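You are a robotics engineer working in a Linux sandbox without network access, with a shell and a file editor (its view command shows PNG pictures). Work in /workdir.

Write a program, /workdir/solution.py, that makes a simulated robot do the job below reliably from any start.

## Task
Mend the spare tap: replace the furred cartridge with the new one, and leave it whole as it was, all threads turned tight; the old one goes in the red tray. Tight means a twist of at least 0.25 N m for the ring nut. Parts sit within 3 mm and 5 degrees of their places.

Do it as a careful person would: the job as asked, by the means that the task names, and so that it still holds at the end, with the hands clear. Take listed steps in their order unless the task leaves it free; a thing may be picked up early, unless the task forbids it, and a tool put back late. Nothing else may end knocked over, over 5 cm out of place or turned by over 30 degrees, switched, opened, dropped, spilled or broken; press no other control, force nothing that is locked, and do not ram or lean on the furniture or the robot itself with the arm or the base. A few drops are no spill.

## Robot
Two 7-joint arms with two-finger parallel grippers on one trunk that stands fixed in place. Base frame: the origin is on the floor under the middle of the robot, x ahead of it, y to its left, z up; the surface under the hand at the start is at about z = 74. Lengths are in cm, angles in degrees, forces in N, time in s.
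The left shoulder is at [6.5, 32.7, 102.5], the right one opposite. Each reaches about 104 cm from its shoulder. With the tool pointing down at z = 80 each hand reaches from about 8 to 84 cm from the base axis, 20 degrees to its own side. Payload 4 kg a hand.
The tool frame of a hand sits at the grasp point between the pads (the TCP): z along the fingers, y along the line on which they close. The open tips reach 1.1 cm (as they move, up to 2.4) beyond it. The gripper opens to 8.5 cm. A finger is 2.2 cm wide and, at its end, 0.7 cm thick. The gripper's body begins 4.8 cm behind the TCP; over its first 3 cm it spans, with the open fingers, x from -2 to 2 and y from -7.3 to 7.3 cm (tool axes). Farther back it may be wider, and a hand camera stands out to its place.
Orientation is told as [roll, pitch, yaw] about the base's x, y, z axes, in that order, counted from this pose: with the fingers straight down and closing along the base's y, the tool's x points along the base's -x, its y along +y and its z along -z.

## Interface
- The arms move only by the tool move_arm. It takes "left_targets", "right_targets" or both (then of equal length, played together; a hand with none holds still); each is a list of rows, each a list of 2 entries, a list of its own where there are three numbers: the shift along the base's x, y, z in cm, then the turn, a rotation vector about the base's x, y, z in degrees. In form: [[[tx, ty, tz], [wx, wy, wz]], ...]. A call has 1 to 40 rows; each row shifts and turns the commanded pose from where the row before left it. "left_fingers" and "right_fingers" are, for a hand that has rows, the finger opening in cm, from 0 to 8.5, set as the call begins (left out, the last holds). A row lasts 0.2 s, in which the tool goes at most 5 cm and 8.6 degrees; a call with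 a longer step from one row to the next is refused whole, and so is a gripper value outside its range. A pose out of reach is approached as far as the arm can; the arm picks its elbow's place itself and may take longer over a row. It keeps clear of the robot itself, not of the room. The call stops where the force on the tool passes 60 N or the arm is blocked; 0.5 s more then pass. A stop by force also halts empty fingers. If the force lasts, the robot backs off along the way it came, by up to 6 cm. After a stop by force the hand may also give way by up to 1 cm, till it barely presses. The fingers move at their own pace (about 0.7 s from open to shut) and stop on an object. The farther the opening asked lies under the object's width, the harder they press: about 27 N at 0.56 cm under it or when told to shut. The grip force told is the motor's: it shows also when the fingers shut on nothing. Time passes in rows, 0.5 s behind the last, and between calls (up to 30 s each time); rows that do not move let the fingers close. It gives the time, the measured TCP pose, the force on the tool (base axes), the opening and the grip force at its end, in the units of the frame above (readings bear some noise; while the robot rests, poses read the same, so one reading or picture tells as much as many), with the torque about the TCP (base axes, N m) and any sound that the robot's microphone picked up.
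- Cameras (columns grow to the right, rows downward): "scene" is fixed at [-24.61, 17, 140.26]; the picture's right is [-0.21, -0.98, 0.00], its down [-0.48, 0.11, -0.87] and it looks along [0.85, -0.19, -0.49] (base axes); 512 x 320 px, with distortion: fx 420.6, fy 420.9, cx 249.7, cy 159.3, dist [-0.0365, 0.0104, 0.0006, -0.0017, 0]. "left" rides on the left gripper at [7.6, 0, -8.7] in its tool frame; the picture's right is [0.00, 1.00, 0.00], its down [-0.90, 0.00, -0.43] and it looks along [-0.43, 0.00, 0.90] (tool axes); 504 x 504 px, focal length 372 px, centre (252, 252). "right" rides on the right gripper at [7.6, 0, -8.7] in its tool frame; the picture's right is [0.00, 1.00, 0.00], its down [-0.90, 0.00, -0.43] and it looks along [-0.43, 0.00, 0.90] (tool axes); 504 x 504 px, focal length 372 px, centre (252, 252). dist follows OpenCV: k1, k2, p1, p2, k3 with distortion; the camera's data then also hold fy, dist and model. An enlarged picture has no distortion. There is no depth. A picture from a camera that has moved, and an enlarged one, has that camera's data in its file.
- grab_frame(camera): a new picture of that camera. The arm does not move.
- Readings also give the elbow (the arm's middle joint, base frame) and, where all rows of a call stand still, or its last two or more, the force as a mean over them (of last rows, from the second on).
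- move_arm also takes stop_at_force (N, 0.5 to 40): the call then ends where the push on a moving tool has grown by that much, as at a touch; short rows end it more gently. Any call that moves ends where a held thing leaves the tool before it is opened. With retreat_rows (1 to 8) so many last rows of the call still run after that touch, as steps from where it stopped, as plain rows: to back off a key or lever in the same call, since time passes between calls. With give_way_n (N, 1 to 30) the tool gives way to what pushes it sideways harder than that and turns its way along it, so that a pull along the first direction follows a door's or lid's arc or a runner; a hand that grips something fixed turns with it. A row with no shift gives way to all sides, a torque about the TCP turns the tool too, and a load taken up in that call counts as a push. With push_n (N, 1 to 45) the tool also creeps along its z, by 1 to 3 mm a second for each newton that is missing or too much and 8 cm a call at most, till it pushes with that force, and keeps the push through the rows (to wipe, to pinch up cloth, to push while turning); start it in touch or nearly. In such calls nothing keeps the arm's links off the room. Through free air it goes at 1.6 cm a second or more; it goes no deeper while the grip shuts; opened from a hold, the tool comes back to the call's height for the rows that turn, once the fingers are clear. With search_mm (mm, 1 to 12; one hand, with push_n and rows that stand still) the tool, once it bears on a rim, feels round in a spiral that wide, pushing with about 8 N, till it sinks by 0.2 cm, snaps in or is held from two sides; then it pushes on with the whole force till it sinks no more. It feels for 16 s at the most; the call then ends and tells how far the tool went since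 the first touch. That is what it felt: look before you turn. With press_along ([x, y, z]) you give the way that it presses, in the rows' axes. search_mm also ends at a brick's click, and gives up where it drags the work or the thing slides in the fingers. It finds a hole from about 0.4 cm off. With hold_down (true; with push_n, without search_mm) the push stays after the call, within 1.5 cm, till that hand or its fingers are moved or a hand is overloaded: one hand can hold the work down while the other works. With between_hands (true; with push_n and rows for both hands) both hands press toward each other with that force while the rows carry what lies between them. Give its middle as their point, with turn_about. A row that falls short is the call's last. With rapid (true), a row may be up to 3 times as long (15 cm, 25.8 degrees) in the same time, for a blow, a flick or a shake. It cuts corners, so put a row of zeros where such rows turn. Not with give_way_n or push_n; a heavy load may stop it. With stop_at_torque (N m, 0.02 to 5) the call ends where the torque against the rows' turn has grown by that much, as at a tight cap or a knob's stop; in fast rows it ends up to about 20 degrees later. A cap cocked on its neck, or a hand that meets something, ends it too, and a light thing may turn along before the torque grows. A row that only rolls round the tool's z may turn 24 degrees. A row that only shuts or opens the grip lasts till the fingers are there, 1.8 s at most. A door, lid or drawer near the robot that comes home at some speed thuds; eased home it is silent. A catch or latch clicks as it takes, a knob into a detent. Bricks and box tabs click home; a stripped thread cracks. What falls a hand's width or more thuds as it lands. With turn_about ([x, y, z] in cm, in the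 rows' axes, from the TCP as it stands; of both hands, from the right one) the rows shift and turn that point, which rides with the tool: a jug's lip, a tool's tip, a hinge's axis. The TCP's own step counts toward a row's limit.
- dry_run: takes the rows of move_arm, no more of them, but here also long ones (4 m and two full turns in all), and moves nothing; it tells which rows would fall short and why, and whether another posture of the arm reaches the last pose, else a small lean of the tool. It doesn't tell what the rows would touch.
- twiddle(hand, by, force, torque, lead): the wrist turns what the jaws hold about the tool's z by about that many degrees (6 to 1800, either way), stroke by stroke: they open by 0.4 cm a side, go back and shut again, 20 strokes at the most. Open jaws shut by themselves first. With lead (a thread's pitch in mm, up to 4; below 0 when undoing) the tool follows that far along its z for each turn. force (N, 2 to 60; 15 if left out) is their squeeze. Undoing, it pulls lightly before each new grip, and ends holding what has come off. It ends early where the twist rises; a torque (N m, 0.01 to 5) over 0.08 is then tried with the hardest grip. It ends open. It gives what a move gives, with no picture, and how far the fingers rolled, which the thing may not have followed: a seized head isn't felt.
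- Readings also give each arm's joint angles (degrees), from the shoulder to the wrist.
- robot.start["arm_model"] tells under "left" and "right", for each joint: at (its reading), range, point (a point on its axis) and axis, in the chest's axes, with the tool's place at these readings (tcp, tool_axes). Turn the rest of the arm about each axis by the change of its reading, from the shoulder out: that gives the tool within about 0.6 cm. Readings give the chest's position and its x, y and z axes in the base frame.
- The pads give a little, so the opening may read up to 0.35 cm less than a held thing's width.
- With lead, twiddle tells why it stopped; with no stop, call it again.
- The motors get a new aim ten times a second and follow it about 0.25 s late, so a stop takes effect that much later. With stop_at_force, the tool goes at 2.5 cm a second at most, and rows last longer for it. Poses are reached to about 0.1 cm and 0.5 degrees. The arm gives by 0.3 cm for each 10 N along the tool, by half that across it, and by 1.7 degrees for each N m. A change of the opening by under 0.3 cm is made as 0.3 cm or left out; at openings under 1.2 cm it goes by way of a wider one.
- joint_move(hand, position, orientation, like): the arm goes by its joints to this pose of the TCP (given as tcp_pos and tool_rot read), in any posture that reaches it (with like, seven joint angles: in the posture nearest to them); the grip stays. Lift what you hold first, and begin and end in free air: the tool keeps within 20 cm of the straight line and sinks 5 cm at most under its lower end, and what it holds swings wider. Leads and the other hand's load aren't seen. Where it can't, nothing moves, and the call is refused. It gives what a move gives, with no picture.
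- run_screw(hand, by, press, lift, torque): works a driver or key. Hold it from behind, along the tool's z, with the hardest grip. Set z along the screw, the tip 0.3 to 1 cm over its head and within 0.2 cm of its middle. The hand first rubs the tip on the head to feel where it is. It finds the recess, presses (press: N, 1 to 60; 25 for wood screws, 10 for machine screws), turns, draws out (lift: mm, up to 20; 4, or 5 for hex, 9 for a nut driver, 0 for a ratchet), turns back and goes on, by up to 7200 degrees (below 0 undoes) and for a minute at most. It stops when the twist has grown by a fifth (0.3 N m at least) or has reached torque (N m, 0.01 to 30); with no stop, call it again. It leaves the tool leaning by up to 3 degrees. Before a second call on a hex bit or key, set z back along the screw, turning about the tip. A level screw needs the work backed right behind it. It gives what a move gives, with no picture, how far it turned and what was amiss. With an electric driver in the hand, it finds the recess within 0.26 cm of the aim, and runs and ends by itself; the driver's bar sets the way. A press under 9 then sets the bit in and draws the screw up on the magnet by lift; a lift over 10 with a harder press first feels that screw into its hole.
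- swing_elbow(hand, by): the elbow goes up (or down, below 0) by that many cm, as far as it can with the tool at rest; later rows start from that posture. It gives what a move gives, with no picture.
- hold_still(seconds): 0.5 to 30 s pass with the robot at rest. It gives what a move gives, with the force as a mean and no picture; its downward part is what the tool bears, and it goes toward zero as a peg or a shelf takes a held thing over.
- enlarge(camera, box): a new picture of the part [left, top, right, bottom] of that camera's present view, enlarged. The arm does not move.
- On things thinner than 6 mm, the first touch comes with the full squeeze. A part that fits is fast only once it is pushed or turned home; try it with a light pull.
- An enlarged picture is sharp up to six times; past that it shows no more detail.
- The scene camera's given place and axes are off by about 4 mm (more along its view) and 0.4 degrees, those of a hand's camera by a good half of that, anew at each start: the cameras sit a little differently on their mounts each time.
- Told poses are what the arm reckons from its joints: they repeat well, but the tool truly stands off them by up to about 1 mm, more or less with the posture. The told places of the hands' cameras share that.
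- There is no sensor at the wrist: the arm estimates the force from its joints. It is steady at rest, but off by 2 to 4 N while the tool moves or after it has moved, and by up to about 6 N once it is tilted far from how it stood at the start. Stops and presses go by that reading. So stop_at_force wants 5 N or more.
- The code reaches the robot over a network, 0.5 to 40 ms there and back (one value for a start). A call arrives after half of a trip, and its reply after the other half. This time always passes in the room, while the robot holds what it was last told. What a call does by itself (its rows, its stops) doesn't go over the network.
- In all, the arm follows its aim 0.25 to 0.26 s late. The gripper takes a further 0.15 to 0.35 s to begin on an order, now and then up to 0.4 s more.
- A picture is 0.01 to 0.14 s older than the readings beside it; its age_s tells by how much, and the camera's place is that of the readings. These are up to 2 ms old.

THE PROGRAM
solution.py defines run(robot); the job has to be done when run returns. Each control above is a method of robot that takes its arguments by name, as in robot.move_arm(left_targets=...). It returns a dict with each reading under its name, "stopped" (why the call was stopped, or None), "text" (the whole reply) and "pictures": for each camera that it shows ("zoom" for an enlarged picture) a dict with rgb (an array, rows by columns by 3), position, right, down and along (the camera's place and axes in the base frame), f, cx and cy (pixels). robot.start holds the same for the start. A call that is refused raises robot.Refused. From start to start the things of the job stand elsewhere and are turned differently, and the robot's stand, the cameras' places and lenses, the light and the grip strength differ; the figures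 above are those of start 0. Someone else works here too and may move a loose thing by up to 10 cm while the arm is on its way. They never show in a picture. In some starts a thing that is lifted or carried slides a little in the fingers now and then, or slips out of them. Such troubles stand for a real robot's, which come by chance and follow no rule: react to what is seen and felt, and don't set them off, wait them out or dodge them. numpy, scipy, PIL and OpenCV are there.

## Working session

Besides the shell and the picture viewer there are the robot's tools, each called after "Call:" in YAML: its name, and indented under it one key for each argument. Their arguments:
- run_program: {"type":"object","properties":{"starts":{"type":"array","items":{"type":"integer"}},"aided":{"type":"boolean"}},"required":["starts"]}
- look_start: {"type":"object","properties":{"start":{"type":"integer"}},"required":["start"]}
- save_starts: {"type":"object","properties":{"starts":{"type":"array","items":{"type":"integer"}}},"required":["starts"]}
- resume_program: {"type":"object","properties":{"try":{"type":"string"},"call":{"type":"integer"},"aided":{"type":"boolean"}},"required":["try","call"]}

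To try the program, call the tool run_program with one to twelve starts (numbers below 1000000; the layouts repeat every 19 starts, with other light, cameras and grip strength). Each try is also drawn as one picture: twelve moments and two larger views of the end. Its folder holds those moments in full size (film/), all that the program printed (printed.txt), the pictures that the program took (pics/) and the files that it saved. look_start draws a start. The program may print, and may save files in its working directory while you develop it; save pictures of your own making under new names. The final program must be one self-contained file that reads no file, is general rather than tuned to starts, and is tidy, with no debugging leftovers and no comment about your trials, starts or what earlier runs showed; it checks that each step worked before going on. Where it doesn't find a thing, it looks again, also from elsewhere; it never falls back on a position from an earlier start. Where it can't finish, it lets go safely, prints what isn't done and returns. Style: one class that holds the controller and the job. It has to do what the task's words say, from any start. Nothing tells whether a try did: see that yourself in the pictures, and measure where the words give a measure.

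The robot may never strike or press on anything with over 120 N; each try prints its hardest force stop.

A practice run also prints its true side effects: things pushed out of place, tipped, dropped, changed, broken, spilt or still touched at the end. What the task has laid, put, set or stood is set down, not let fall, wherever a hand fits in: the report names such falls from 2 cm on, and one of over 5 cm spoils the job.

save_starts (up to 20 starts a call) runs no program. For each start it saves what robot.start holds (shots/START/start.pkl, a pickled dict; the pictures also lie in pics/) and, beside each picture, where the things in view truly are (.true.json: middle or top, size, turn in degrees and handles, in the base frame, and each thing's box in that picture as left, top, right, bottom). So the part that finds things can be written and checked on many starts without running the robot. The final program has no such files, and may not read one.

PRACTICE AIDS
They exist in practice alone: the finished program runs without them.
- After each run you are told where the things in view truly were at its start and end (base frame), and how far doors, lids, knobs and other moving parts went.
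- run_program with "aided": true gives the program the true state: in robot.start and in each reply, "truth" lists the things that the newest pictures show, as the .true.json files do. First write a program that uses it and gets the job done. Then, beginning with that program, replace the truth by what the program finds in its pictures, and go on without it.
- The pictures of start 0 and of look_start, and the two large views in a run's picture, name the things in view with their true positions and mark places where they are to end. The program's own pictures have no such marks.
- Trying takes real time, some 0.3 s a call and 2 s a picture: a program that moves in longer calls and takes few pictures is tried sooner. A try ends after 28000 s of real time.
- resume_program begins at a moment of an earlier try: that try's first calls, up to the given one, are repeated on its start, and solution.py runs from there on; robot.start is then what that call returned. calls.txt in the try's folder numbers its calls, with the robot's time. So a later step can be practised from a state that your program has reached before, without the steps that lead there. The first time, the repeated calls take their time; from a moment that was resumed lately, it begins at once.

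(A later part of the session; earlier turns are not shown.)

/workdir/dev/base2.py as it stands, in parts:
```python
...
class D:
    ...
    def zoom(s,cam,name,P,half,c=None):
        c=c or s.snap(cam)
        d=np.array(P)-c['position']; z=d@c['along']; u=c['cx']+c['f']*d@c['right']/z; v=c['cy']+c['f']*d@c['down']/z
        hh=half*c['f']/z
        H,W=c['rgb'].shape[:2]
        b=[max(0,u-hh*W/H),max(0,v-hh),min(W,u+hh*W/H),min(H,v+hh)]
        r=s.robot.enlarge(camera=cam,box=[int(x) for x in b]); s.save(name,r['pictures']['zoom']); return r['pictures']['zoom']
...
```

View /workdir/tmp/a.png

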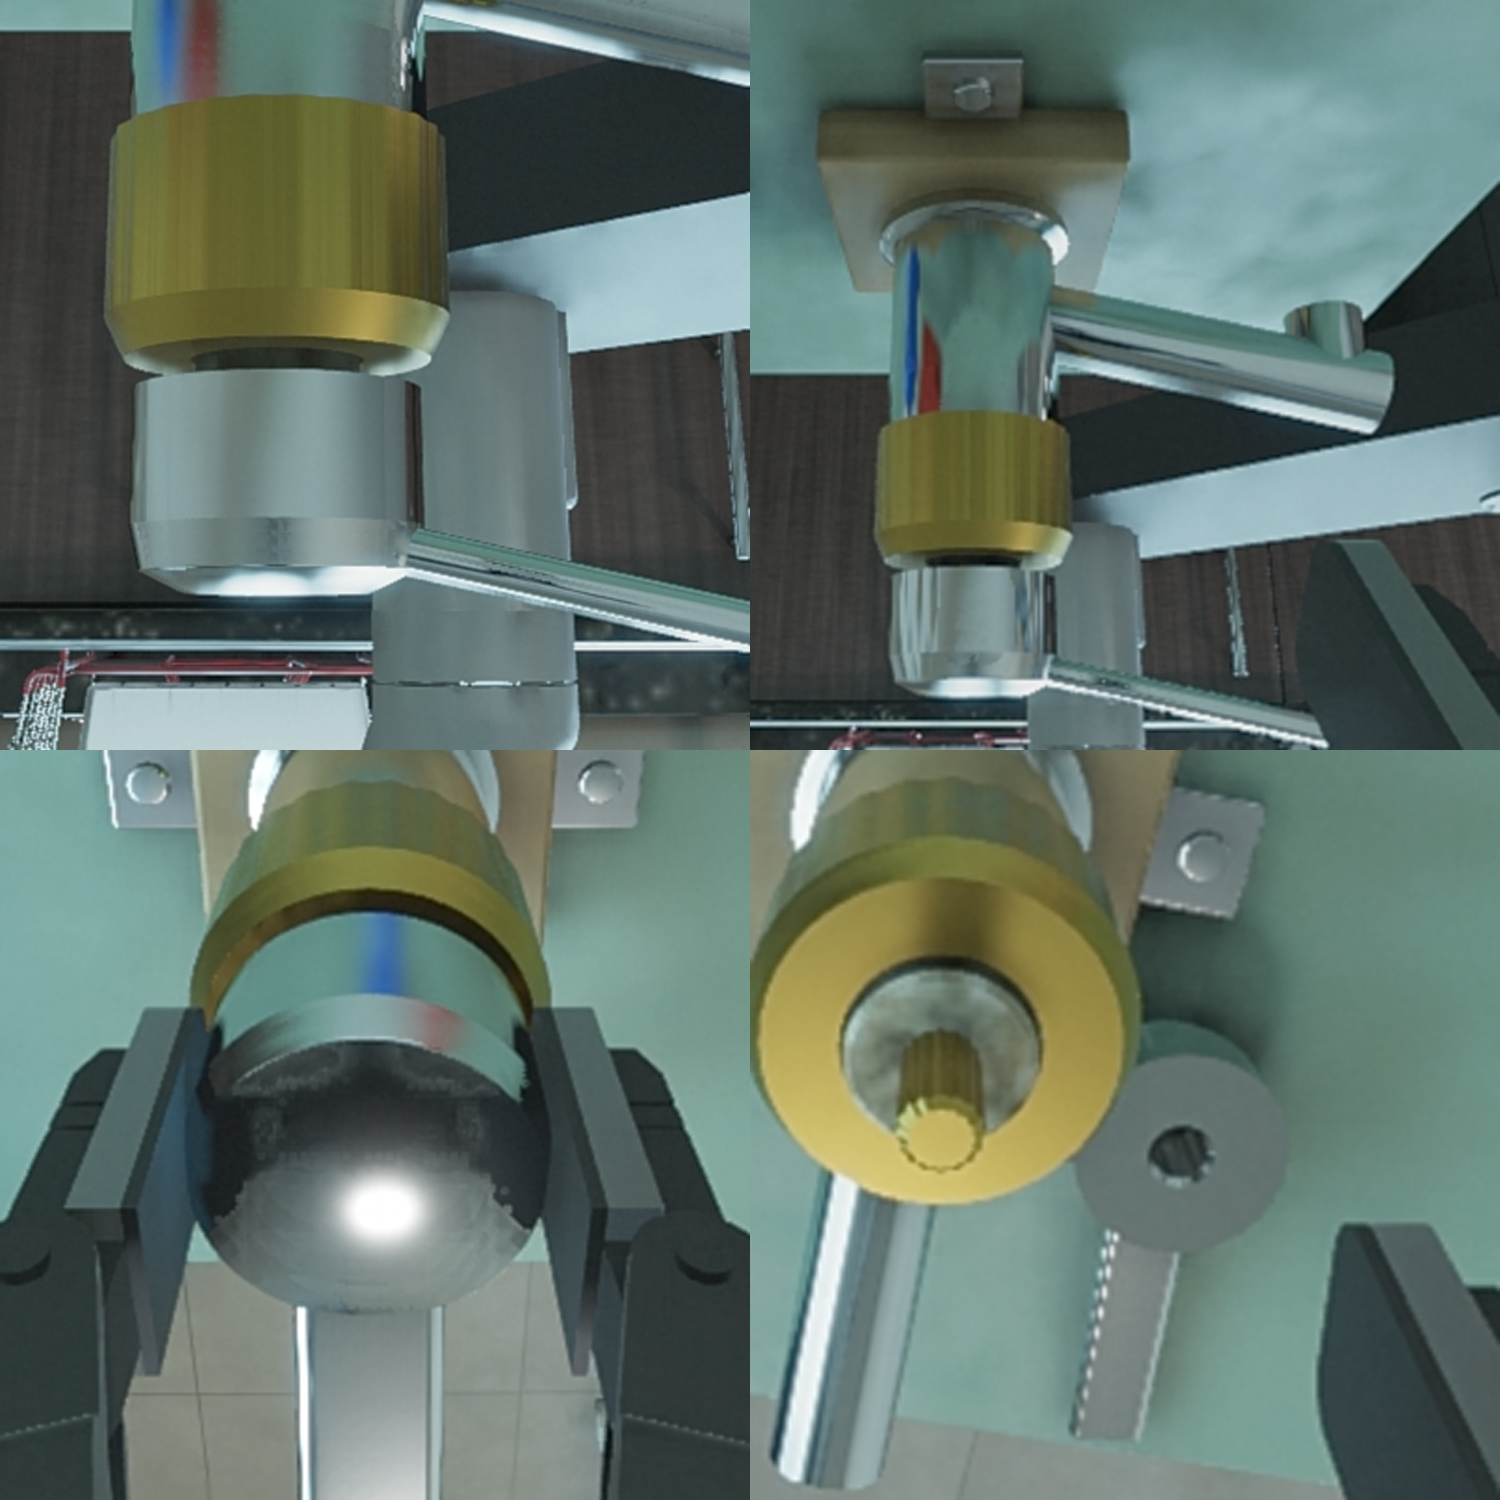

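```bash
mkdir -p /workdir/src; cd /workdir; cat > src/a_head.py <<'E'
"""Mends the spare tap: lever off, ring nut off, old cartridge into the red tray,
new cartridge in, ring nut on and tight, lever back on as it pointed before.

Lengths are in cm and angles in degrees. A pose is a 4 x 4 matrix in the base frame. A part's
own frame lies in the middle of its underside, with z along its axis and x along its handle.
"""
from itertools import product
from types import SimpleNamespace as Record

import cv2
import numpy as np
from scipy.spatial.transform import Rotation

TABLE = 74.0
X, Y, Z = np.eye(3)
SIDE = {"left": 1, "right": -1}


# ---------------------------------------------------------------- poses

def frame(position=(0, 0, 0), turn=(0, 0, 0)):
    """The pose with this position and this rotation vector."""
    pose = np.eye(4)
    pose[:3, :3] = Rotation.from_rotvec(np.array(turn, float), degrees=True).as_matrix()
    pose[:3, 3] = position
    return pose


def shifted(pose, shift):
    return frame(shift) @ pose


def carried(pose, points):
    return np.asarray(points, float) @ pose[:3, :3].T + pose[:3, 3]


def inverse(pose):
    return np.linalg.inv(pose)


def bearing(vector):
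    return float(np.degrees(np.arctan2(vector[1], vector[0])))


def heading(angle):
    return np.array([np.cos(np.radians(angle)), np.sin(np.radians(angle)), 0.0])


def wrapped(angle, period=360):
    return (angle + period / 2) % period - period / 2


def apart(a, b):
    """The level distance between two points."""
    return float(np.hypot(a[0] - b[0], a[1] - b[1]))


def tilt(pose):
    return float(np.degrees(np.arccos(np.clip(pose[2, 2], -1, 1))))


# ---------------------------------------------------------------- shapes

def shape(colour, profile=(), bars=()):
    """A turned body, given as its closed (radius, height) profile, with boxes (pose, size) on it."""
    section = np.zeros((600, 200), np.uint8)
    if profile:
        mirrored = [(-r, z) for r, z in profile]
        for half in (profile, mirrored):
            cv2.fillPoly(section, [np.round((np.array(half) + (0.2, 0.2)) * 50).astype(np.int32)], 1)
    return Record(colour=colour, profile=list(profile), bars=list(bars),
                  section=cv2.erode(section, np.ones((5, 5), np.uint8)) > 0)


CARTRIDGE = [(0, 0), (1.75, 0), (1.75, 4.0), (1.2, 4.0), (1.2, 5.0), (0.45, 5.0), (0.45, 6.8), (0, 6.8)]
SHAPES = {
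    "new cartridge": shape("blue", CARTRIDGE),
    "old cartridge": shape("grey", CARTRIDGE),
    "ring nut": shape("brass", [(2.15, 0), (2.55, 0), (2.55, 2.7), (2.25, 3.3), (1.27, 3.3), (1.27, 2.7), (2.15, 2.7)]),
    "lever": shape("grey", [(0.6, 0), (2.1, 0), (2.1, 2.0), (1.95, 2.6), (0, 3.0), (0, 1.8), (0.6, 1.8)],
                   [(frame((5.3, 0, 3.1), -12 * Y), (7.6, 1.4, 0.5))]),
    "tray": shape("red", bars=[(frame((0, 0, 1.1)), (10.0, 8.5, 2.2))]),
    "body": shape("wood", [(0, 1.2), (2.1, 1.2), (2.1, 8.6), (1.8, 8.6), (1.8, 6.4), (0, 6.4)],
                  [(frame((0, 0, 0.6)), (7.5, 7.5, 1.2)), (frame((5.5, 0, 5.3), -14 * Y), (8.5, 1.9, 1.9))]),
}
CORNERS = np.array(list(product((-0.5, 0.5), repeat=3)))


def ring(radius, height, count):
    angle = np.arange(count) * 2 * np.pi / count
    return np.stack([radius * np.cos(angle), radius * np.sin(angle), np.full(count, height)], 1)


def convex_pieces(form):
    """Point sets whose hulls together fill a shape."""
    bands = zip(form.profile, form.profile[1:])
    return ([np.vstack([ring(*a, 28), ring(*b, 28)]) for a, b in bands if a[1] < b[1]]
            + [carried(pose, CORNERS * size) for pose, size in form.bars])


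def inside(form, points):
    radius = np.hypot(points[..., 0], points[..., 1])
    rows = np.clip(np.round((points[..., 2] + 0.2) * 50), 0, 599).astype(int)
    within = form.section[rows, np.clip(np.round((radius + 0.2) * 50), 0, 199).astype(int)]
    for pose, size in form.bars:
        within = within | (np.abs(carried(inverse(pose), points)) < np.array(size) / 2 - 0.04).all(-1)
    return within


def edges(form, eye):
    """Points and directions along a shape's creases and along its outline as seen from eye."""
    points, directions = [], []

    def line(a, b):
        count = int(np.linalg.norm(b - a) / 0.2) + 2
        points.append(np.linspace(a, b, count))
        directions.append(np.tile((b - a) / np.linalg.norm(b - a), (count, 1)))

    for (r, z), (r_next, z_next) in zip(form.profile, form.profile[1:] + form.profile[:1]):
        if r > 0:
            points.append(ring(r, z, int(20 + 24 * r)))
            directions.append(np.cross(Z, points[-1]) / r)
        if r == r_next and z < z_next and 0 < r < np.hypot(*eye[:2]):
            for side in (-1, 1):
                rim = r * heading(bearing(eye) + side * np.degrees(np.arccos(r / np.hypot(*eye[:2]))))
                line(rim + z * Z, rim + z_next * Z)
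    for pose, size in form.bars:
        corners = carried(pose, CORNERS * size)
        for corner, bit in product(range(8), (1, 2, 4)):
            if not corner & bit:
                line(corners[corner], corners[corner | bit])
    return np.vstack(points), np.vstack(directions)


# ---------------------------------------------------------------- pictures

def project(view, points):
    local = (np.asarray(points) - view.camera[:3, 3]) @ view.camera[:3, :3]
    return view.focal * local[..., :2] / np.maximum(local[..., 2:], 1.0) + view.centre


def back_project(view, pixel, height):
    """The point at this height that a pixel shows."""
    ray = view.camera[:3, :3] @ np.append((np.asarray(pixel) - view.centre) / view.focal, 1)
    return view.camera[:3, 3] + ray * (height - view.camera[2, 3]) / min(ray[2], -0.05)


def covered(view, pieces):
    """The pixels that these convex point sets cover."""
    mask = np.zeros(view.size, np.uint8)
    for points in pieces:
        pixels = np.round(np.clip(project(view, points), -3000, 3000) * 8).astype(np.int32)
        cv2.fillConvexPoly(mask, cv2.convexHull(pixels), 1, shift=3)
    return mask > 0


def silhouette(view, things):
    return covered(view, [carried(pose, piece) for name, pose in things for piece in convex_pieces(SHAPES[name])])


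def grown(mask, pixels):
    return cv2.dilate(mask.astype(np.uint8), cv2.getStructuringElement(cv2.MORPH_ELLIPSE, (2 * pixels + 1,) * 2)) > 0


def sampled(image, pixels):
    """The image's values at an array (rows, columns, 2) of places; zero outside it."""
    return cv2.remap(image, pixels.astype(np.float32), None, cv2.INTER_LINEAR, borderMode=cv2.BORDER_CONSTANT)


def colour_masks(rgb):
    """Sorts the pixels by colour, with the green of the table as the reference for the light's cast."""
    level = np.log(cv2.GaussianBlur(rgb.astype(np.float32), (0, 0), 1.0) + 8)
    red, blue = level[..., 0] - level[..., 1], level[..., 2] - level[..., 1]
    green = (red < -0.22) & (blue > -0.35) & (blue < 0.15) & (level[..., 1] > 4)
    enough = green.mean() > 0.03
    red = red - (np.median(red[green]) if enough else -0.36)
    blue = blue - (np.median(blue[green]) if enough else -0.06)
    return {"table": (red < 0.13) & (np.abs(blue) < 0.2) & (level[..., 1] > 3.7),
            "blue": (blue > 0.35) & (red < 0.15),
            "brass": (blue < -0.5) & (red < 0.8),
            "wood": (blue < -0.15) & (red > 0.25) & (red < 0.8),
            "red": red > 0.85,
            "grey": (red > 0.13) & (red < 0.6) & (np.abs(blue) < 0.35)}


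def edge_tensor(rgb):
    level = cv2.GaussianBlur(np.log(rgb.astype(np.float32) + 20), (0, 0), 0.9)
    across, down = (cv2.Scharr(level, -1, *order, scale=1 / 32) for order in ((1, 0), (0, 1)))
    return np.dstack([(across * across).sum(2), (across * down).sum(2), (down * down).sum(2)])


def visible_edges(view, things, others=()):
    """The edge points of these things that the camera sees, with their normals in the picture."""
    eye = view.camera[:3, 3]
    found = [(pose, *edges(SHAPES[name], carried(inverse(pose), eye))) for name, pose in things]
    points = np.vstack([carried(pose, local) for pose, local, _ in found])
    directions = np.vstack([along @ pose[:3, :3].T for pose, _, along in found])
    rays = (eye - points) / np.linalg.norm(eye - points, axis=1, keepdims=True)
    steps = points[:, None] + rays[:, None] * (np.linspace(0.25, 3.7, 36) ** 2)[:, None]
    pixels = project(view, points)
    seen = sampled(view.clear, pixels[None])[0] > 0.99
    for name, pose in [*things, *others]:
        seen &= ~inside(SHAPES[name], carried(inverse(pose), steps)).any(1)
    tangents = (project(view, points + 0.01 * directions) - pixels)[seen]
    normals = tangents[:, ::-1] * (1, -1) / (np.linalg.norm(tangents, axis=1, keepdims=True) + 1e-9)
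    return points[seen], normals


def edge_support(view, points, normals):
    """For each row of points: how well the picture bears out edges there, from 0 to 1."""
    xx, xy, yy = np.moveaxis(sampled(view.tensor, project(view, points)), -1, 0)
    normal = xx * normals[:, 0] ** 2 + 2 * xy * normals[:, 0] * normals[:, 1] + yy * normals[:, 1] ** 2
    strength = np.sqrt(np.maximum(normal - 4 * (xx + yy - normal), 0))
    return (strength / (strength + 0.04)).mean(1)


def fit_edges(view, things, shifts, turns=(), others=()):
    """Moves things as one, by up to the given shifts and rotation vectors, onto the picture's edges.

    Returns the first thing's new pose and the support that the picture gives it.
    """
    moves = np.array([[*s, 0, 0, 0] for s in shifts] + [[0, 0, 0, *t] for t in turns], float)
    support, span = 0.0, 1.0
    for _ in range(4):
        points, normals = visible_edges(view, things, others)
        if len(points) < 30:
            return things[0][1], 0.0
        origin = things[0][1][:3, 3]
        effects = moves[:, None, :3] + np.cross(np.radians(moves[:, None, 3:]), points - origin)
        reaches = [np.abs(((project(view, points + e) - project(view, points)) * normals).sum(1)).mean() for e in effects]
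        counts = np.clip(np.ceil(np.array(reaches) * span / 1.2), 2, 0.5 * 9000 ** (1 / len(moves))).astype(int)
        amounts = span * np.array(list(product(*[np.linspace(-1, 1, 2 * n + 1) for n in counts])))
        scores = np.concatenate([edge_support(view, points + np.tensordot(part, effects, 1), normals)
                                 for part in np.array_split(amounts, len(amounts) // 1000 + 1)])
        move, support = amounts[scores.argmax()] @ moves, float(scores.max())
        change = frame(origin + move[:3], move[3:]) @ frame(-origin)
        things = [(name, change @ pose) for name, pose in things]
        span *= min(0.45, 1.6 / counts.min())
    return things[0][1], support
E
cat > dev/vt.py <<'E'
import sys,pickle,json,glob
exec(open('/workdir/src/a_head.py').read())
def mkview(p):
    cam=np.eye(4); cam[:3,0]=p['right'];cam[:3,1]=p['down'];cam[:3,2]=p['along'];cam[:3,3]=p['position']
    u,_,vt=np.linalg.svd(cam[:3,:3]); cam[:3,:3]=u@vt
    rgb=np.asarray(p['rgb'])
    return Record(rgb=rgb,camera=cam,focal=p['f'],centre=np.array([p['cx'],p['cy']])-0.5,size=rgb.shape[:2],tensor=edge_tensor(rgb),clear=np.ones(rgb.shape[:2],np.float32),masks=colour_masks(rgb))
def load(f):
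    d=pickle.load(open(f,'rb')); v=mkview(d[0]); v.r=d[1]; return v
def draw(v,things,others=(),k=2,box=None,S=None):
    pts,n=visible_edges(v,things,others); uv=project(v,pts)
    if box is None:
        c=(uv.max(0)+uv.min(0))/2; h=(uv.max(0)-uv.min(0)).max()/2*1.15+6
    else: c,h=np.array(box[:2]),box[2]
    S=S or 500; k=S/(2*h)
    M=np.array([[k,0,S/2-k*c[0]],[0,k,S/2-k*c[1]]])
    im=cv2.warpAffine(np.ascontiguousarray(v.rgb[...,::-1]),M,(S,S),flags=cv2.INTER_CUBIC)
    for q in uv@M[:,:2].T+M[:,2]: cv2.circle(im,tuple(np.round(q*8).astype(int).tolist()),6,(255,0,255),-1,cv2.LINE_AA,3)
    return im
def sheet(ims,cols=3,f='/workdir/tmp/a.png'):
    ims=list(ims)
    while len(ims)%cols: ims.append(ims[0]*0)
    cv2.imwrite(f,np.vstack([np.hstack(ims[i:i+cols]) for i in range(0,len(ims),cols)]))
E
cat > tmp/t1.py <<'E'
exec(open('/workdir/dev/vt.py').read())
import time
tap=frame((51,0.1,74),-135*Z)
at=lambda z:tap@frame((0,0,z))
full=[('body',tap),('ring nut',at(7.7)),('old cartridge',at(6.4)),('lever',at(11.4))]
cases=[('005_start2/v0',full),('005_start2/z1',full),('005_start2/v3',full),('005_start2/z3',full),('006_start2/z2',full[:3]),('010_start2/z1',[full[0],full[2]]),('010_start2/z5',full[:1]),('005_start2/z4',[('new cartridge',frame((57.7,5.3,74)))]),('009_start2/v0',[('ring nut',None)])]
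ims=[]
for f,th in cases:
    v=load(f'runs/{f}.pkl'); t=time.time()
    if th[0][1] is None: th=[('ring nut',frame(np.array(v.r['right_tcp_pos'])-[0,0,2.7]))]
    p,s=fit_edges(v,th,[.5*X,.5*Y,.4*Z]); ch=p@inverse(th[0][1])
    print(f,np.round(p[:3,3]-th[0][1][:3,3],2),round(s,3),round(time.time()-t,2))
    ims.append(draw(v,[(n,ch@q) for n,q in th]))
sheet(ims)
E
python3 tmp/t1.py
```

```text
005_start2/v0 [-0.1  -0.2  -0.27] 0.559 0.21
005_start2/z1 [-0.2   0.1   0.24] 0.582 0.27
005_start2/v3 [-0.08  0.2   0.12] 0.502 0.16
005_start2/z3 [0.   0.12 0.11] 0.561 0.26
006_start2/z2 [ 0.22  0.1  -0.38] 0.596 0.35
010_start2/z1 [-0.1   0.27 -0.34] 0.405 0.32
010_start2/z5 [-0.08  0.24 -0.06] 0.447 0.26
005_start2/z4 [0.12 0.18 0.07] 0.528 0.21
009_start2/v0 [0. 0. 0.] 0.0 0.0Traceback (most recent call last):
  File "/workdir/tmp/t1.py", line 13, in <module>
    ims.append(draw(v,[(n,ch@q) for n,q in th]))
               ~~~~^^^^^^^^^^^^^^^^^^^^^^^^^^^^
  File "<string>", line 13, in draw
    return umr_maximum(a, axis, None, out, keepdims, initial, where)
ValueError: zero-size array to reduction operation maximum which has no identity
```

View /workdir/tmp/a.png

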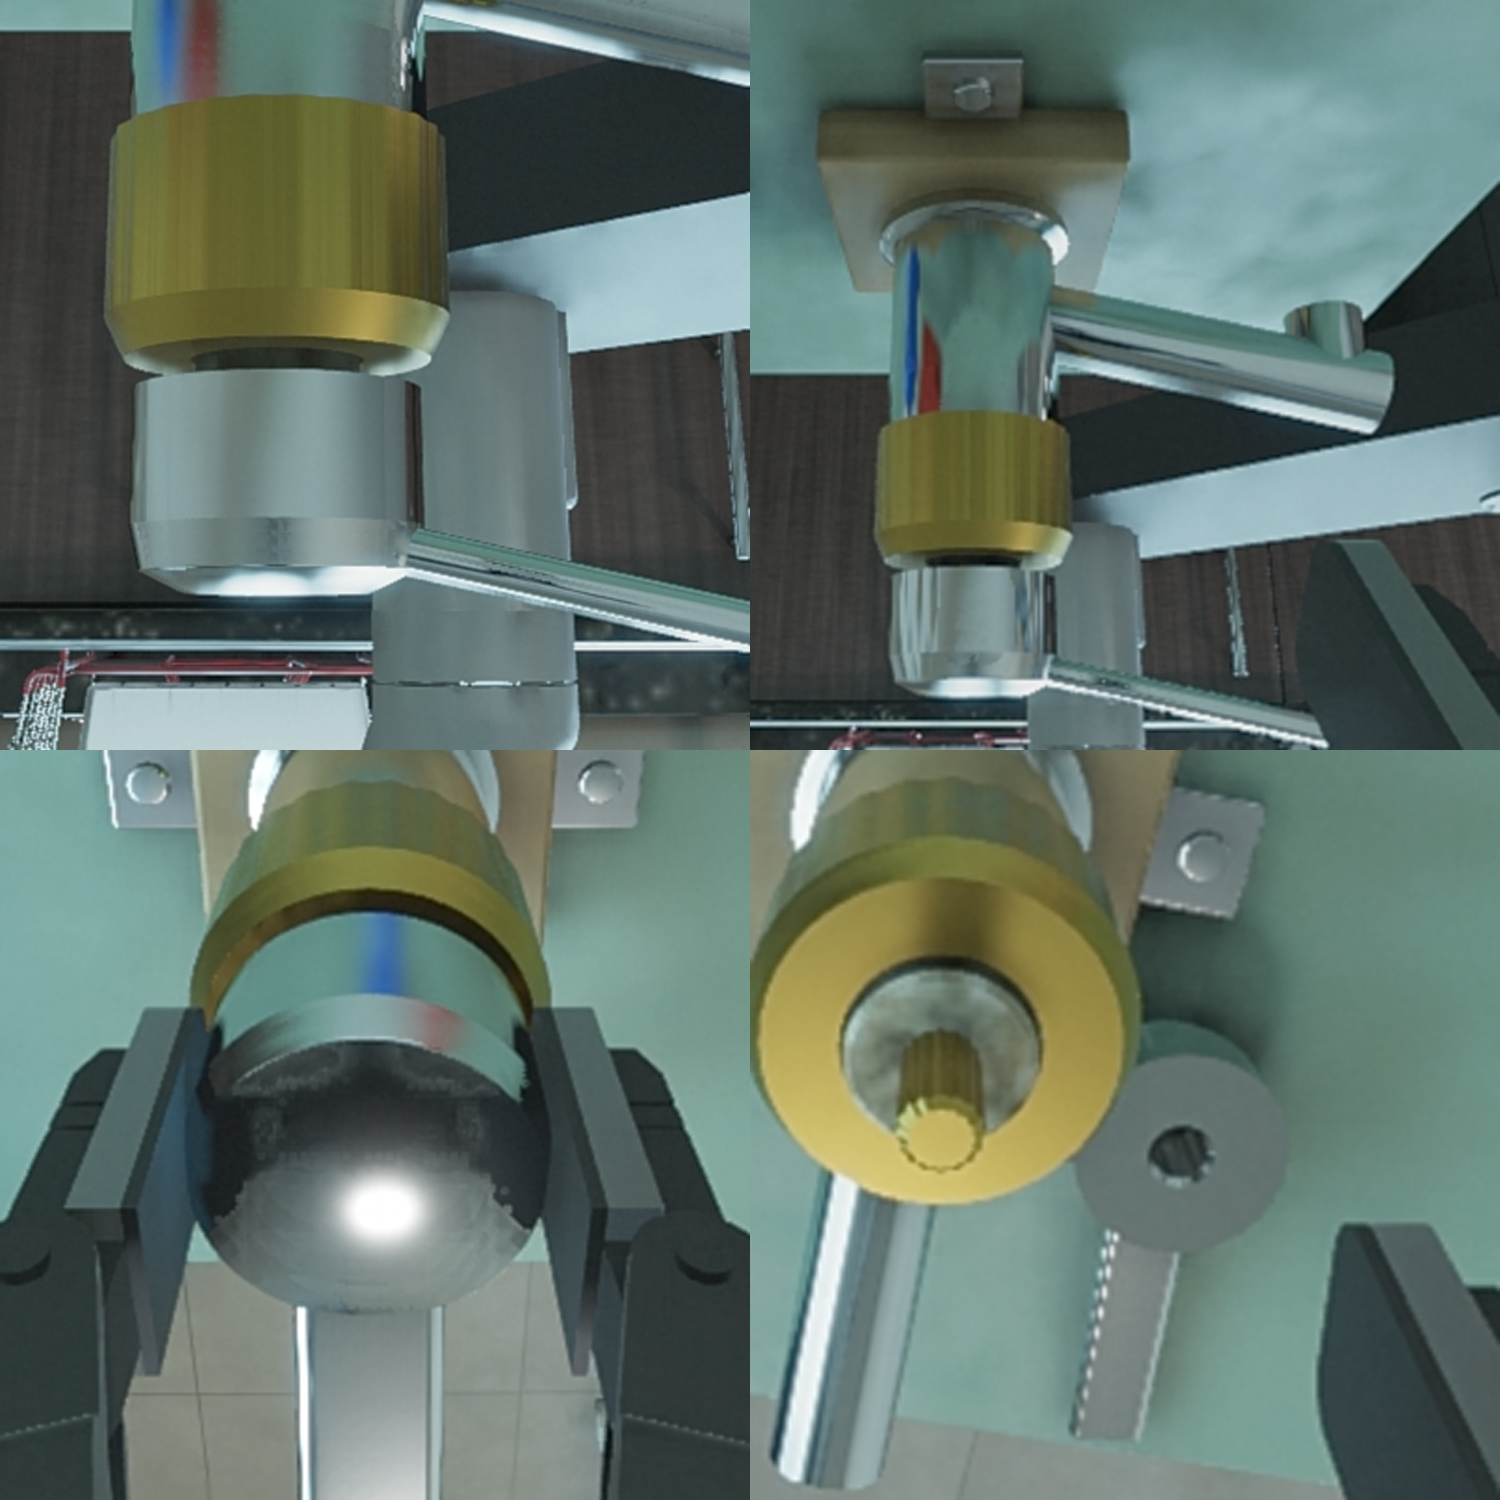

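```bash
cd /workdir; sed -i "s/np.array(v.r\['right_tcp_pos'\])/np.array(v.r['left_tcp_pos'])/" tmp/t1.py; python3 tmp/t1.py | tail -1
```

```text
009_start2/v0 [ 0.2  -0.04 -0.33] 0.636 0.07
```

View /workdir/tmp/a.png

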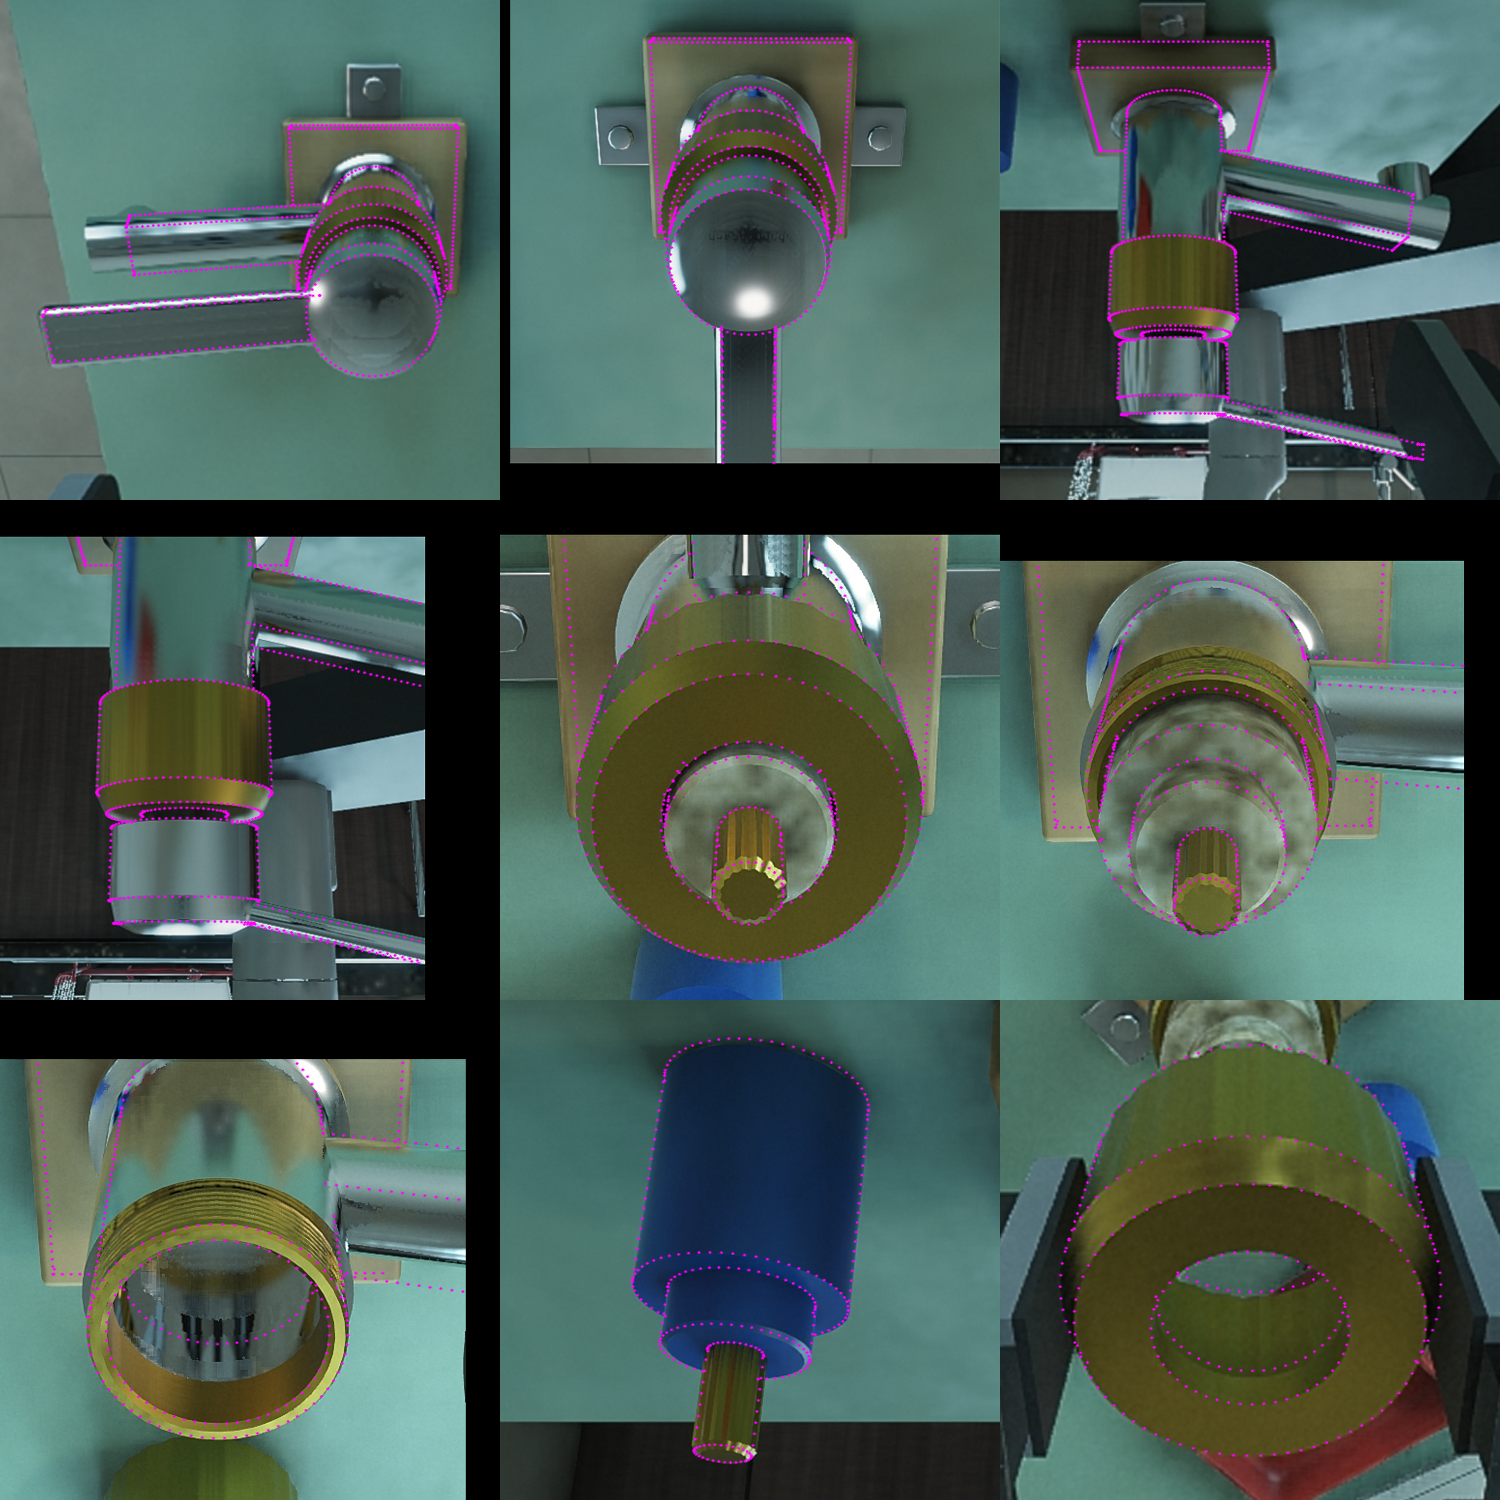

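```bash
cd /workdir; python3 - <<'E'
s=open('src/a_head.py').read()
i=s.index('CARTRIDGE = ['); j=s.index('CORNERS =')
s=s[:i]+'''CARTRIDGE = [(0, 0), (1.75, 0), (1.75, 4.0), (1.2, 4.0), (1.2, 5.0), (0.48, 5.0), (0.48, 6.8), (0, 6.8)]
SHAPES = {
    "new cartridge": shape("blue", CARTRIDGE),
    "old cartridge": shape("grey", CARTRIDGE),
    "stem": shape("brass", [(0, 5.0), (0.48, 5.0), (0.48, 6.8), (0, 6.8)]),
    "ring nut": shape("brass", [(2.15, 0), (2.55, 0), (2.55, 2.7), (2.25, 3.3), (1.3, 3.3), (1.3, 2.2), (2.15, 2.2)]),
    "lever": shape("grey", [(0.6, 0), (2.1, 0), (2.1, 2.0), (1.95, 2.6), (0, 3.0), (0, 1.8), (0.6, 1.8)],
                   [(frame((5.3, 0, 3.1), -12 * Y), (7.6, 1.6, 0.5))]),
    "tray": shape("red", bars=[(frame((0, 0, 1.1)), (10.0, 8.5, 2.2))]),
    "base": shape("wood", bars=[(frame((0, 0, 0.6)), (8.0, 8.0, 1.2))]),
    "body": shape("grey", [(0, 1.2), (2.75, 1.2), (2.75, 1.6), (2.25, 1.6), (2.25, 7.6), (2.1, 7.6), (2.1, 8.6),
                           (1.8, 8.6), (1.8, 6.4), (0, 6.4)],
                  [(frame((6.3, 0, 5.45), -14 * Y), (9.6, 1.7, 1.7))]),
}
'''+s[j:]
open('src/a_head.py','w').write(s)
E
cat > src/b_find.py <<'E'


# ---------------------------------------------------------------- finding things

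def top_view(x, y, rows, columns):
    """A view straight down on a patch of the table, at four pixels to the centimetre."""
    return Record(camera=frame((x, y, TABLE + 1e4), 180 * X), focal=4e4, size=(rows, columns),
                  centre=np.array([columns // 2, rows // 2]))


PLAN = top_view(55, 0, 400, 360)
STAMP = top_view(0, 0, 91, 91)
GRID = np.dstack([*np.meshgrid(55 + (np.arange(360) - 180) / 4, (200 - np.arange(400)) / 4), np.zeros((400, 360))])
UPRIGHT = frame(TABLE * Z)


def rectified(view, image, height):
    """The picture laid out on the plan, as if all that it shows were at this height."""
    return sampled(image.astype(np.float32), project(view, GRID + height * Z))


def finger_pieces(gap):
    """Convex point sets in the tool's frame that hold the fingers and the palm."""
    tip, inner = 2.45 - 1.35 * (gap / 8.5) ** 2.8, gap / 2
    levels = [[(1.1, inner, inner + 0.7, tip), (1.1, inner, inner + 0.7, tip - 3.8)],
              [(0.8, inner + 0.3, inner + 1.2, tip - 1.5), (1.4, inner + 0.3, inner + 2.0, tip - 3.8)],
              [(2.0, inner - 0.1, inner + 2.2, tip - 3.8), (2.0, 0.6, 6.4 + gap / 10, -5.5)]]
    fingers = [np.array([(x * half, side * y, z) for half, *across, z in piece for y in across for x in (-1, 1)])
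               for piece in levels for side in (-1, 1)]
    return fingers + [CORNERS * (4.0, 8.0, 1.0) - 5.4 * Z]


def share(mask, region):
    return float(mask[region].mean()) if region.any() else 0.0


def likeness(view, name, pose, others=()):
    """How well the colours in and around a thing's outline fit it, and how much of it is in sight."""
    whole = silhouette(view, [(name, pose)])
    free = (view.clear > 0) & ~silhouette(view, others)
    body, around = whole & free, grown(whole, 9) & ~grown(whole, 3) & free
    colour = SHAPES[name].colour
    ground = view.masks["table"] | (view.masks["red"] & (colour != "red"))
    fit = share(view.masks[colour] | (view.masks["brass"] & name.endswith("cartridge")), body) - share(~ground, around) / 2
    if name.endswith("cartridge"):
        fit -= max(0.0, 0.5 - share(view.masks["brass"], silhouette(view, [("stem", pose)]) & free))
    outline = project(view, carried(pose, np.vstack(convex_pieces(SHAPES[name]))))
    framed = np.mean((outline >= 0).all(1) & (outline < view.size[::-1]).all(1))
    return fit, share(free, whole) * framed


def proposals(view, name, rest, yaws, free, count):
    """The poses where the outline of a thing resting so stands out best in its colour."""
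    points = carried(rest, np.vstack(convex_pieces(SHAPES[name])))
    coloured = view.masks[SHAPES[name].colour]
    plan = rectified(view, (2.0 * coloured - 1) * free, np.median(points[:, 2]) + 0.4)
    layers = []
    for yaw in yaws:
        stamp = silhouette(STAMP, [(name, frame(turn=yaw * Z) @ rest)])
        around = grown(stamp, 5) & ~grown(stamp, 2)
        layers.append(cv2.filter2D(plan, -1, (stamp / stamp.sum() - 0.6 * around / around.sum()).astype(np.float32)))
    best, choice = np.max(layers, 0), np.argmax(layers, 0)
    poses = []
    while len(poses) < count and best.max() > 0.45:
        row, column = np.unravel_index(best.argmax(), best.shape)
        poses.append(frame(GRID[row, column], yaws[choice[row, column]] * Z) @ rest)
        cv2.circle(best, (int(column), int(row)), 16, 0, -1)
    return poses


def find_thing(view, name, rests, others):
    """The best match in this picture for a loose thing, or None."""
    free = (view.clear > 0) & ~silhouette(view, others)
    best = None
    for rest in rests:
        turnable = bool(SHAPES[name].bars) or tilt(rest) % 180 > 1
        for pose in proposals(view, name, rest, range(0, 360, 10) if turnable else [0], free, 3):
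            pose, support = fit_edges(view, [(name, pose)], [1.1 * X, 1.1 * Y], [9 * Z] * turnable, others)
            fit, sight = likeness(view, name, pose, others)
            if fit > 0.3 and support > 0.25 and sight > 0.35 and (best is None or fit + 2 * support > best.score):
                best = Record(pose=pose, score=fit + 2 * support, fit=fit, support=support, sight=sight)
    return best


SEAT = {"base": 0.0, "body": 0.0, "old cartridge": 6.4, "new cartridge": 6.4, "ring nut": 7.7, "lever": 11.4}
WHOLE_TAP = ["base", "body", "ring nut", "lever"]


def assembled(tap, names):
    return [(name, tap @ frame(SEAT[name] * Z)) for name in names]


def find_tap(view):
    """The best match in this picture for the whole tap, or None."""
    brass = cv2.GaussianBlur(rectified(view, view.masks["brass"] * view.clear, TABLE + SEAT["ring nut"] + 2), (0, 0), 6)
    best = None
    for _ in range(4):
        row, column = np.unravel_index(brass.argmax(), brass.shape)
        if brass[row, column] < 0.08:
            break
        cv2.circle(brass, (int(column), int(row)), 24, 0, -1)
        trials = [fit_edges(view, assembled(frame(GRID[row, column], yaw * Z) @ UPRIGHT, WHOLE_TAP),
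                            [2.6 * X, 2.6 * Y], rounds=1) for yaw in range(0, 360, 9)]
        tap = max(trials, key=lambda trial: trial[1])[0]
        tap, support = fit_edges(view, assembled(tap, WHOLE_TAP), [0.7 * X, 0.7 * Y], [6 * Z])
        base, body, nut, lever = assembled(tap, WHOLE_TAP)
        wood = share(view.masks["wood"], silhouette(view, [base]) & ~silhouette(view, [body, nut, lever]))
        fit = min(wood, share(view.masks["brass"], silhouette(view, [nut]) & ~silhouette(view, [lever])))
        if fit > 0.4 and support > 0.3 and (best is None or fit + 2 * support > best.score):
            best = Record(pose=tap, score=fit + 2 * support, fit=fit, support=support)
    return best
E
sed -i 's/def fit_edges(view, things, shifts, turns=(), others=()):/def fit_edges(view, things, shifts, turns=(), others=(), rounds=4):/; s/    for _ in range(4):\n        points, normals/XX/' src/a_head.py
python3 - <<'E'
s=open('/workdir/src/a_head.py').read()
s=s.replace("    for _ in range(4):\n        points, normals","    for _ in range(rounds):\n        points, normals")
open('/workdir/src/a_head.py','w').write(s)
s=open('/workdir/dev/vt.py').read()
s=s.replace("exec(open('/workdir/src/a_head.py').read())","exec(open('/workdir/src/a_head.py').read()+open('/workdir/src/b_find.py').read())\nDOWN=frame(turn=180*Y)")
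s+='''
def toolof(r,h):
    T=np.eye(4); T[:3,:3]=Rotation.from_euler('xyz',r[h+'_tool_rot'],degrees=True).as_matrix(); T[:3,3]=r[h+'_tcp_pos']; return T@DOWN
def maskfingers(v,r,h):
    T=toolof(r,h); v.clear=(~grown(covered(v,[carried(T,p) for p in finger_pieces(r[h+'_finger_gap'])]),5)).astype(np.float32); return v
def starts():
    for i in range(19):
        s=pickle.load(open(f'/workdir/shots/{i}/start.pkl','rb')); T={}
        for c in ['scene','left','right']:
            for t in json.load(open(f'/workdir/shots/{i}/pics/000_{c}.true.json'))['things']:
                if t['name']=='red tray' and 'top' not in t: continue
                T[t['name']]=t
        for h in SIDE: yield i,h,maskfingers(mkview(s['pictures'][h]),s,h),T
'''
open('/workdir/dev/vt.py','w').write(s)
E
cat > tmp/t2.py <<'E'
exec(open('/workdir/dev/vt.py').read())
import time
ims=[]
for f in ['005_start2/v0','006_start2/v0','009_start2/v0','010_start2/v3','010_start2/v1','013_start2/v2']:
    v=load(f'runs/{f}.pkl'); h=min(SIDE,key=lambda h:np.linalg.norm(v.camera[:3,3]-v.r[h+'_tcp_pos']))
    maskfingers(v,v.r,h); im=(255*(v.rgb[...,::-1]/255)**.6).astype(np.uint8).copy()
    cv2.drawContours(im,cv2.findContours(v.clear.astype(np.uint8),cv2.RETR_LIST,1)[0],-1,(255,0,255),1); ims.append(im[230:])
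sheet(ims)
for i,h,v,T in starts():
    t=time.time(); o=f'{i} {h[0]}'
    r=find_tap(v); others=assembled(r.pose,WHOLE_TAP) if r else []
    o+=' tap '+('-' if r is None else '%s %4.1f f%.2f s%.2f'%(np.round(r.pose[:2,3]-T['ring nut']['centre'][:2],1),wrapped(bearing(r.pose[:,0])+90-T['ring nut']['yaw']),r.fit,r.support))
    for n,k,c in [('new cartridge','new cartridge','centre'),('tray','red tray','top')]:
        r=find_thing(v,n,[UPRIGHT],others)
        o+=' |'+('-' if r is None else '%s f%.2f s%.2f v%.2f'%(np.round(r.pose[:2,3]-T[k][c][:2],1),r.fit,r.support,r.sight))
    print(o,'%.1fs'%(time.time()-t))
E
python3 tmp/t2.py
```

```text
0 l tap [0.1 0.2]  1.2 f0.62 s0.56 |[-0.1  0.2] f0.35 s0.59 v1.00 |[ 0.2 -0. ] f0.82 s0.65 v0.62 6.1s
0 r tap - |- |[ 0.4 -0.1] f0.75 s0.58 v0.96 3.7s
1 l tap [0.  0.2] -3.7 f0.59 s0.49 |- |[0.1 0.2] f0.79 s0.62 v1.00 5.0s
1 r tap [0.  0.4]  1.0 f0.78 s0.57 |- |- 3.1s
2 l tap [ 0.1 -0.1]  0.4 f0.58 s0.57 |[-0.  0.] f0.39 s0.65 v1.00 |[ 0.2 -0.2] f0.84 s0.69 v0.95 7.1s
2 r tap [0.1 0. ] -0.3 f0.43 s0.50 |- |[0.2 0.3] f0.80 s0.66 v0.71 2.6s
3 l tap [-0.1 -0.1]  1.0 f0.65 s0.56 |[-0.1 -0.1] f0.40 s0.68 v1.00 |[-0.2 -0.3] f0.85 s0.68 v0.83 5.4s
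3 r tap [-0.3 -0. ]  0.3 f0.46 s0.53 |[-0.4  0. ] f0.33 s0.65 v1.00 |[-0.3  0.4] f0.85 s0.66 v0.74 3.7s
4 l tap [ 0.1 -0.1] -0.3 f0.56 s0.63 |[-0.1  0.5] f0.35 s0.37 v0.99 |[0.5 0.1] f0.82 s0.62 v1.00 4.3s
4 r tap [-0.2 -0.2]  0.3 f0.45 s0.54 |[-0.2 -0.2] f0.40 s0.70 v1.00 |[ 0.  -0.2] f0.84 s0.60 v0.94 5.0s
5 l tap [-0.1 -0.1] -1.0 f0.44 s0.58 |[-0.2  0. ] f0.42 s0.57 v1.00 |[ 0.  -0.2] f0.83 s0.66 v1.00 4.9s
5 r tap [-0.1 -0. ]  0.6 f0.54 s0.47 |[-0.3 -0.1] f0.35 s0.63 v1.00 |[0.1 0. ] f0.84 s0.68 v0.74 4.2s
6 l tap [0.2 0.2]  0.9 f0.61 s0.58 |[0.1 0.2] f0.38 s0.67 v1.00 |[0.4 0.2] f0.80 s0.67 v0.81 5.7s
6 r tap [-0.1 -0.2]  0.7 f0.41 s0.51 |[-0.2 -0.4] f0.40 s0.56 v0.95 |[ 0.2 -0.4] f0.81 s0.61 v1.00 4.1s
7 l tap [ 0.  -0.3]  0.5 f0.69 s0.63 |[ 0.  -0.1] f0.47 s0.65 v1.00 |[-0.1 -0.4] f0.86 s0.67 v0.50 6.0s
7 r tap - |[0.4 0.1] f0.34 s0.58 v1.00 |[ 0.5 -0.1] f0.73 s0.56 v1.00 3.6s
8 l tap [0.3 0.3] -1.6 f0.57 s0.57 |- |[0.4 0.1] f0.83 s0.67 v1.00 3.4s
8 r tap - |[ 0.1 -0.1] f0.46 s0.73 v1.00 |[ 0.1 -0.1] f0.84 s0.67 v0.50 1.8s
9 l tap [-0.1  0. ]  2.3 f0.52 s0.65 |[-0.3  0. ] f0.37 s0.58 v1.00 |[0.1 0.1] f0.84 s0.63 v0.99 5.8s
9 r tap [-0.5 -0. ]  0.3 f0.42 s0.48 |[-0.6 -0. ] f0.30 s0.60 v1.00 |[-0.3 -0. ] f0.88 s0.66 v0.93 3.6s
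10 l tap [0.1 0. ] -0.1 f0.60 s0.59 |[ 0.1 -0. ] f0.42 s0.59 v0.95 |[0.3 0.2] f0.84 s0.71 v1.00 3.3s
10 r tap [ 0.3 -0.3] -0.3 f0.41 s0.46 |- |[ 0.5 -0.3] f0.83 s0.63 v0.88 3.4s
11 l tap [ 0.5 -0.2] -0.1 f0.48 s0.57 |- |[ 0.8 -0.2] f0.84 s0.67 v0.98 6.9s
11 r tap - |[-0.2 -0.2] f0.48 s0.73 v1.00 |[-0.2  0.2] f0.84 s0.62 v0.50 2.1s
12 l tap [-0.1 -0.1]  0.3 f0.65 s0.62 |[-0.4  0.1] f0.39 s0.58 v1.00 |[-0.2 -0.2] f0.84 s0.66 v0.80 4.8s
12 r tap [ 0.  -0.2]  0.9 f0.54 s0.56 |[-0.3 -0.4] f0.36 s0.64 v1.00 |[-0.  -0.1] f0.86 s0.61 v0.98 5.9s
13 l tap [ 0.2 -0. ]  0.3 f0.59 s0.58 |[0.1 0.1] f0.46 s0.62 v1.00 |[0.5 0.1] f0.82 s0.59 v1.00 9.5s
13 r tap - |- |[ 0.1 -0.3] f0.80 s0.64 v1.00 0.5s
14 l tap [ 0.2 -0.3]  0.5 f0.68 s0.61 |[ 0.1 -0.2] f0.47 s0.64 v1.00 |[ 0.3 -0.3] f0.81 s0.64 v1.00 7.9s
14 r tap [ 0.2 -0.2]  0.3 f0.44 s0.47 |- |[ 0.2 -0. ] f0.86 s0.68 v0.74 5.0s
15 l tap [ 0.1 -0. ] -0.3 f0.52 s0.64 |- |[ 0.3 -0.1] f0.87 s0.68 v1.00 8.6s
15 r tap - |[0.1 0.2] f0.38 s0.68 v1.00 |[1.5 0.4] f0.80 s0.60 v0.50 2.0s
16 l tap [-0.  -0.2] -0.3 f0.42 s0.60 |[-0.1  0.1] f0.46 s0.46 v1.00 |[0.3 0. ] f0.83 s0.66 v1.00 4.7s
16 r tap [ 0.1 -0.3]  0.5 f0.56 s0.52 |[-0.1 -0.3] f0.40 s0.66 v1.00 |[ 0.2 -0.7] f0.78 s0.59 v1.00 5.6s
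17 l tap [-0.2  0.4]  1.0 f0.76 s0.59 |- |[-0.   0.4] f0.79 s0.61 v0.75 3.8s
17 r tap [-0.  -0.4] -0.3 f0.42 s0.47 |- |[ 0.1 -0.3] f0.78 s0.60 v1.00 4.7s
18 l tap [-0.2 -0.2]  0.0 f0.41 s0.62 |[-0.3 -0.2] f0.42 s0.56 v0.76 |[-0.  -0.4] f0.86 s0.66 v0.98 5.4s
18 r tap - |[-0.3 -0. ] f0.45 s0.61 v1.00 |[-0.4 -0.3] f0.81 s0.56 v0.75 0.4s
```

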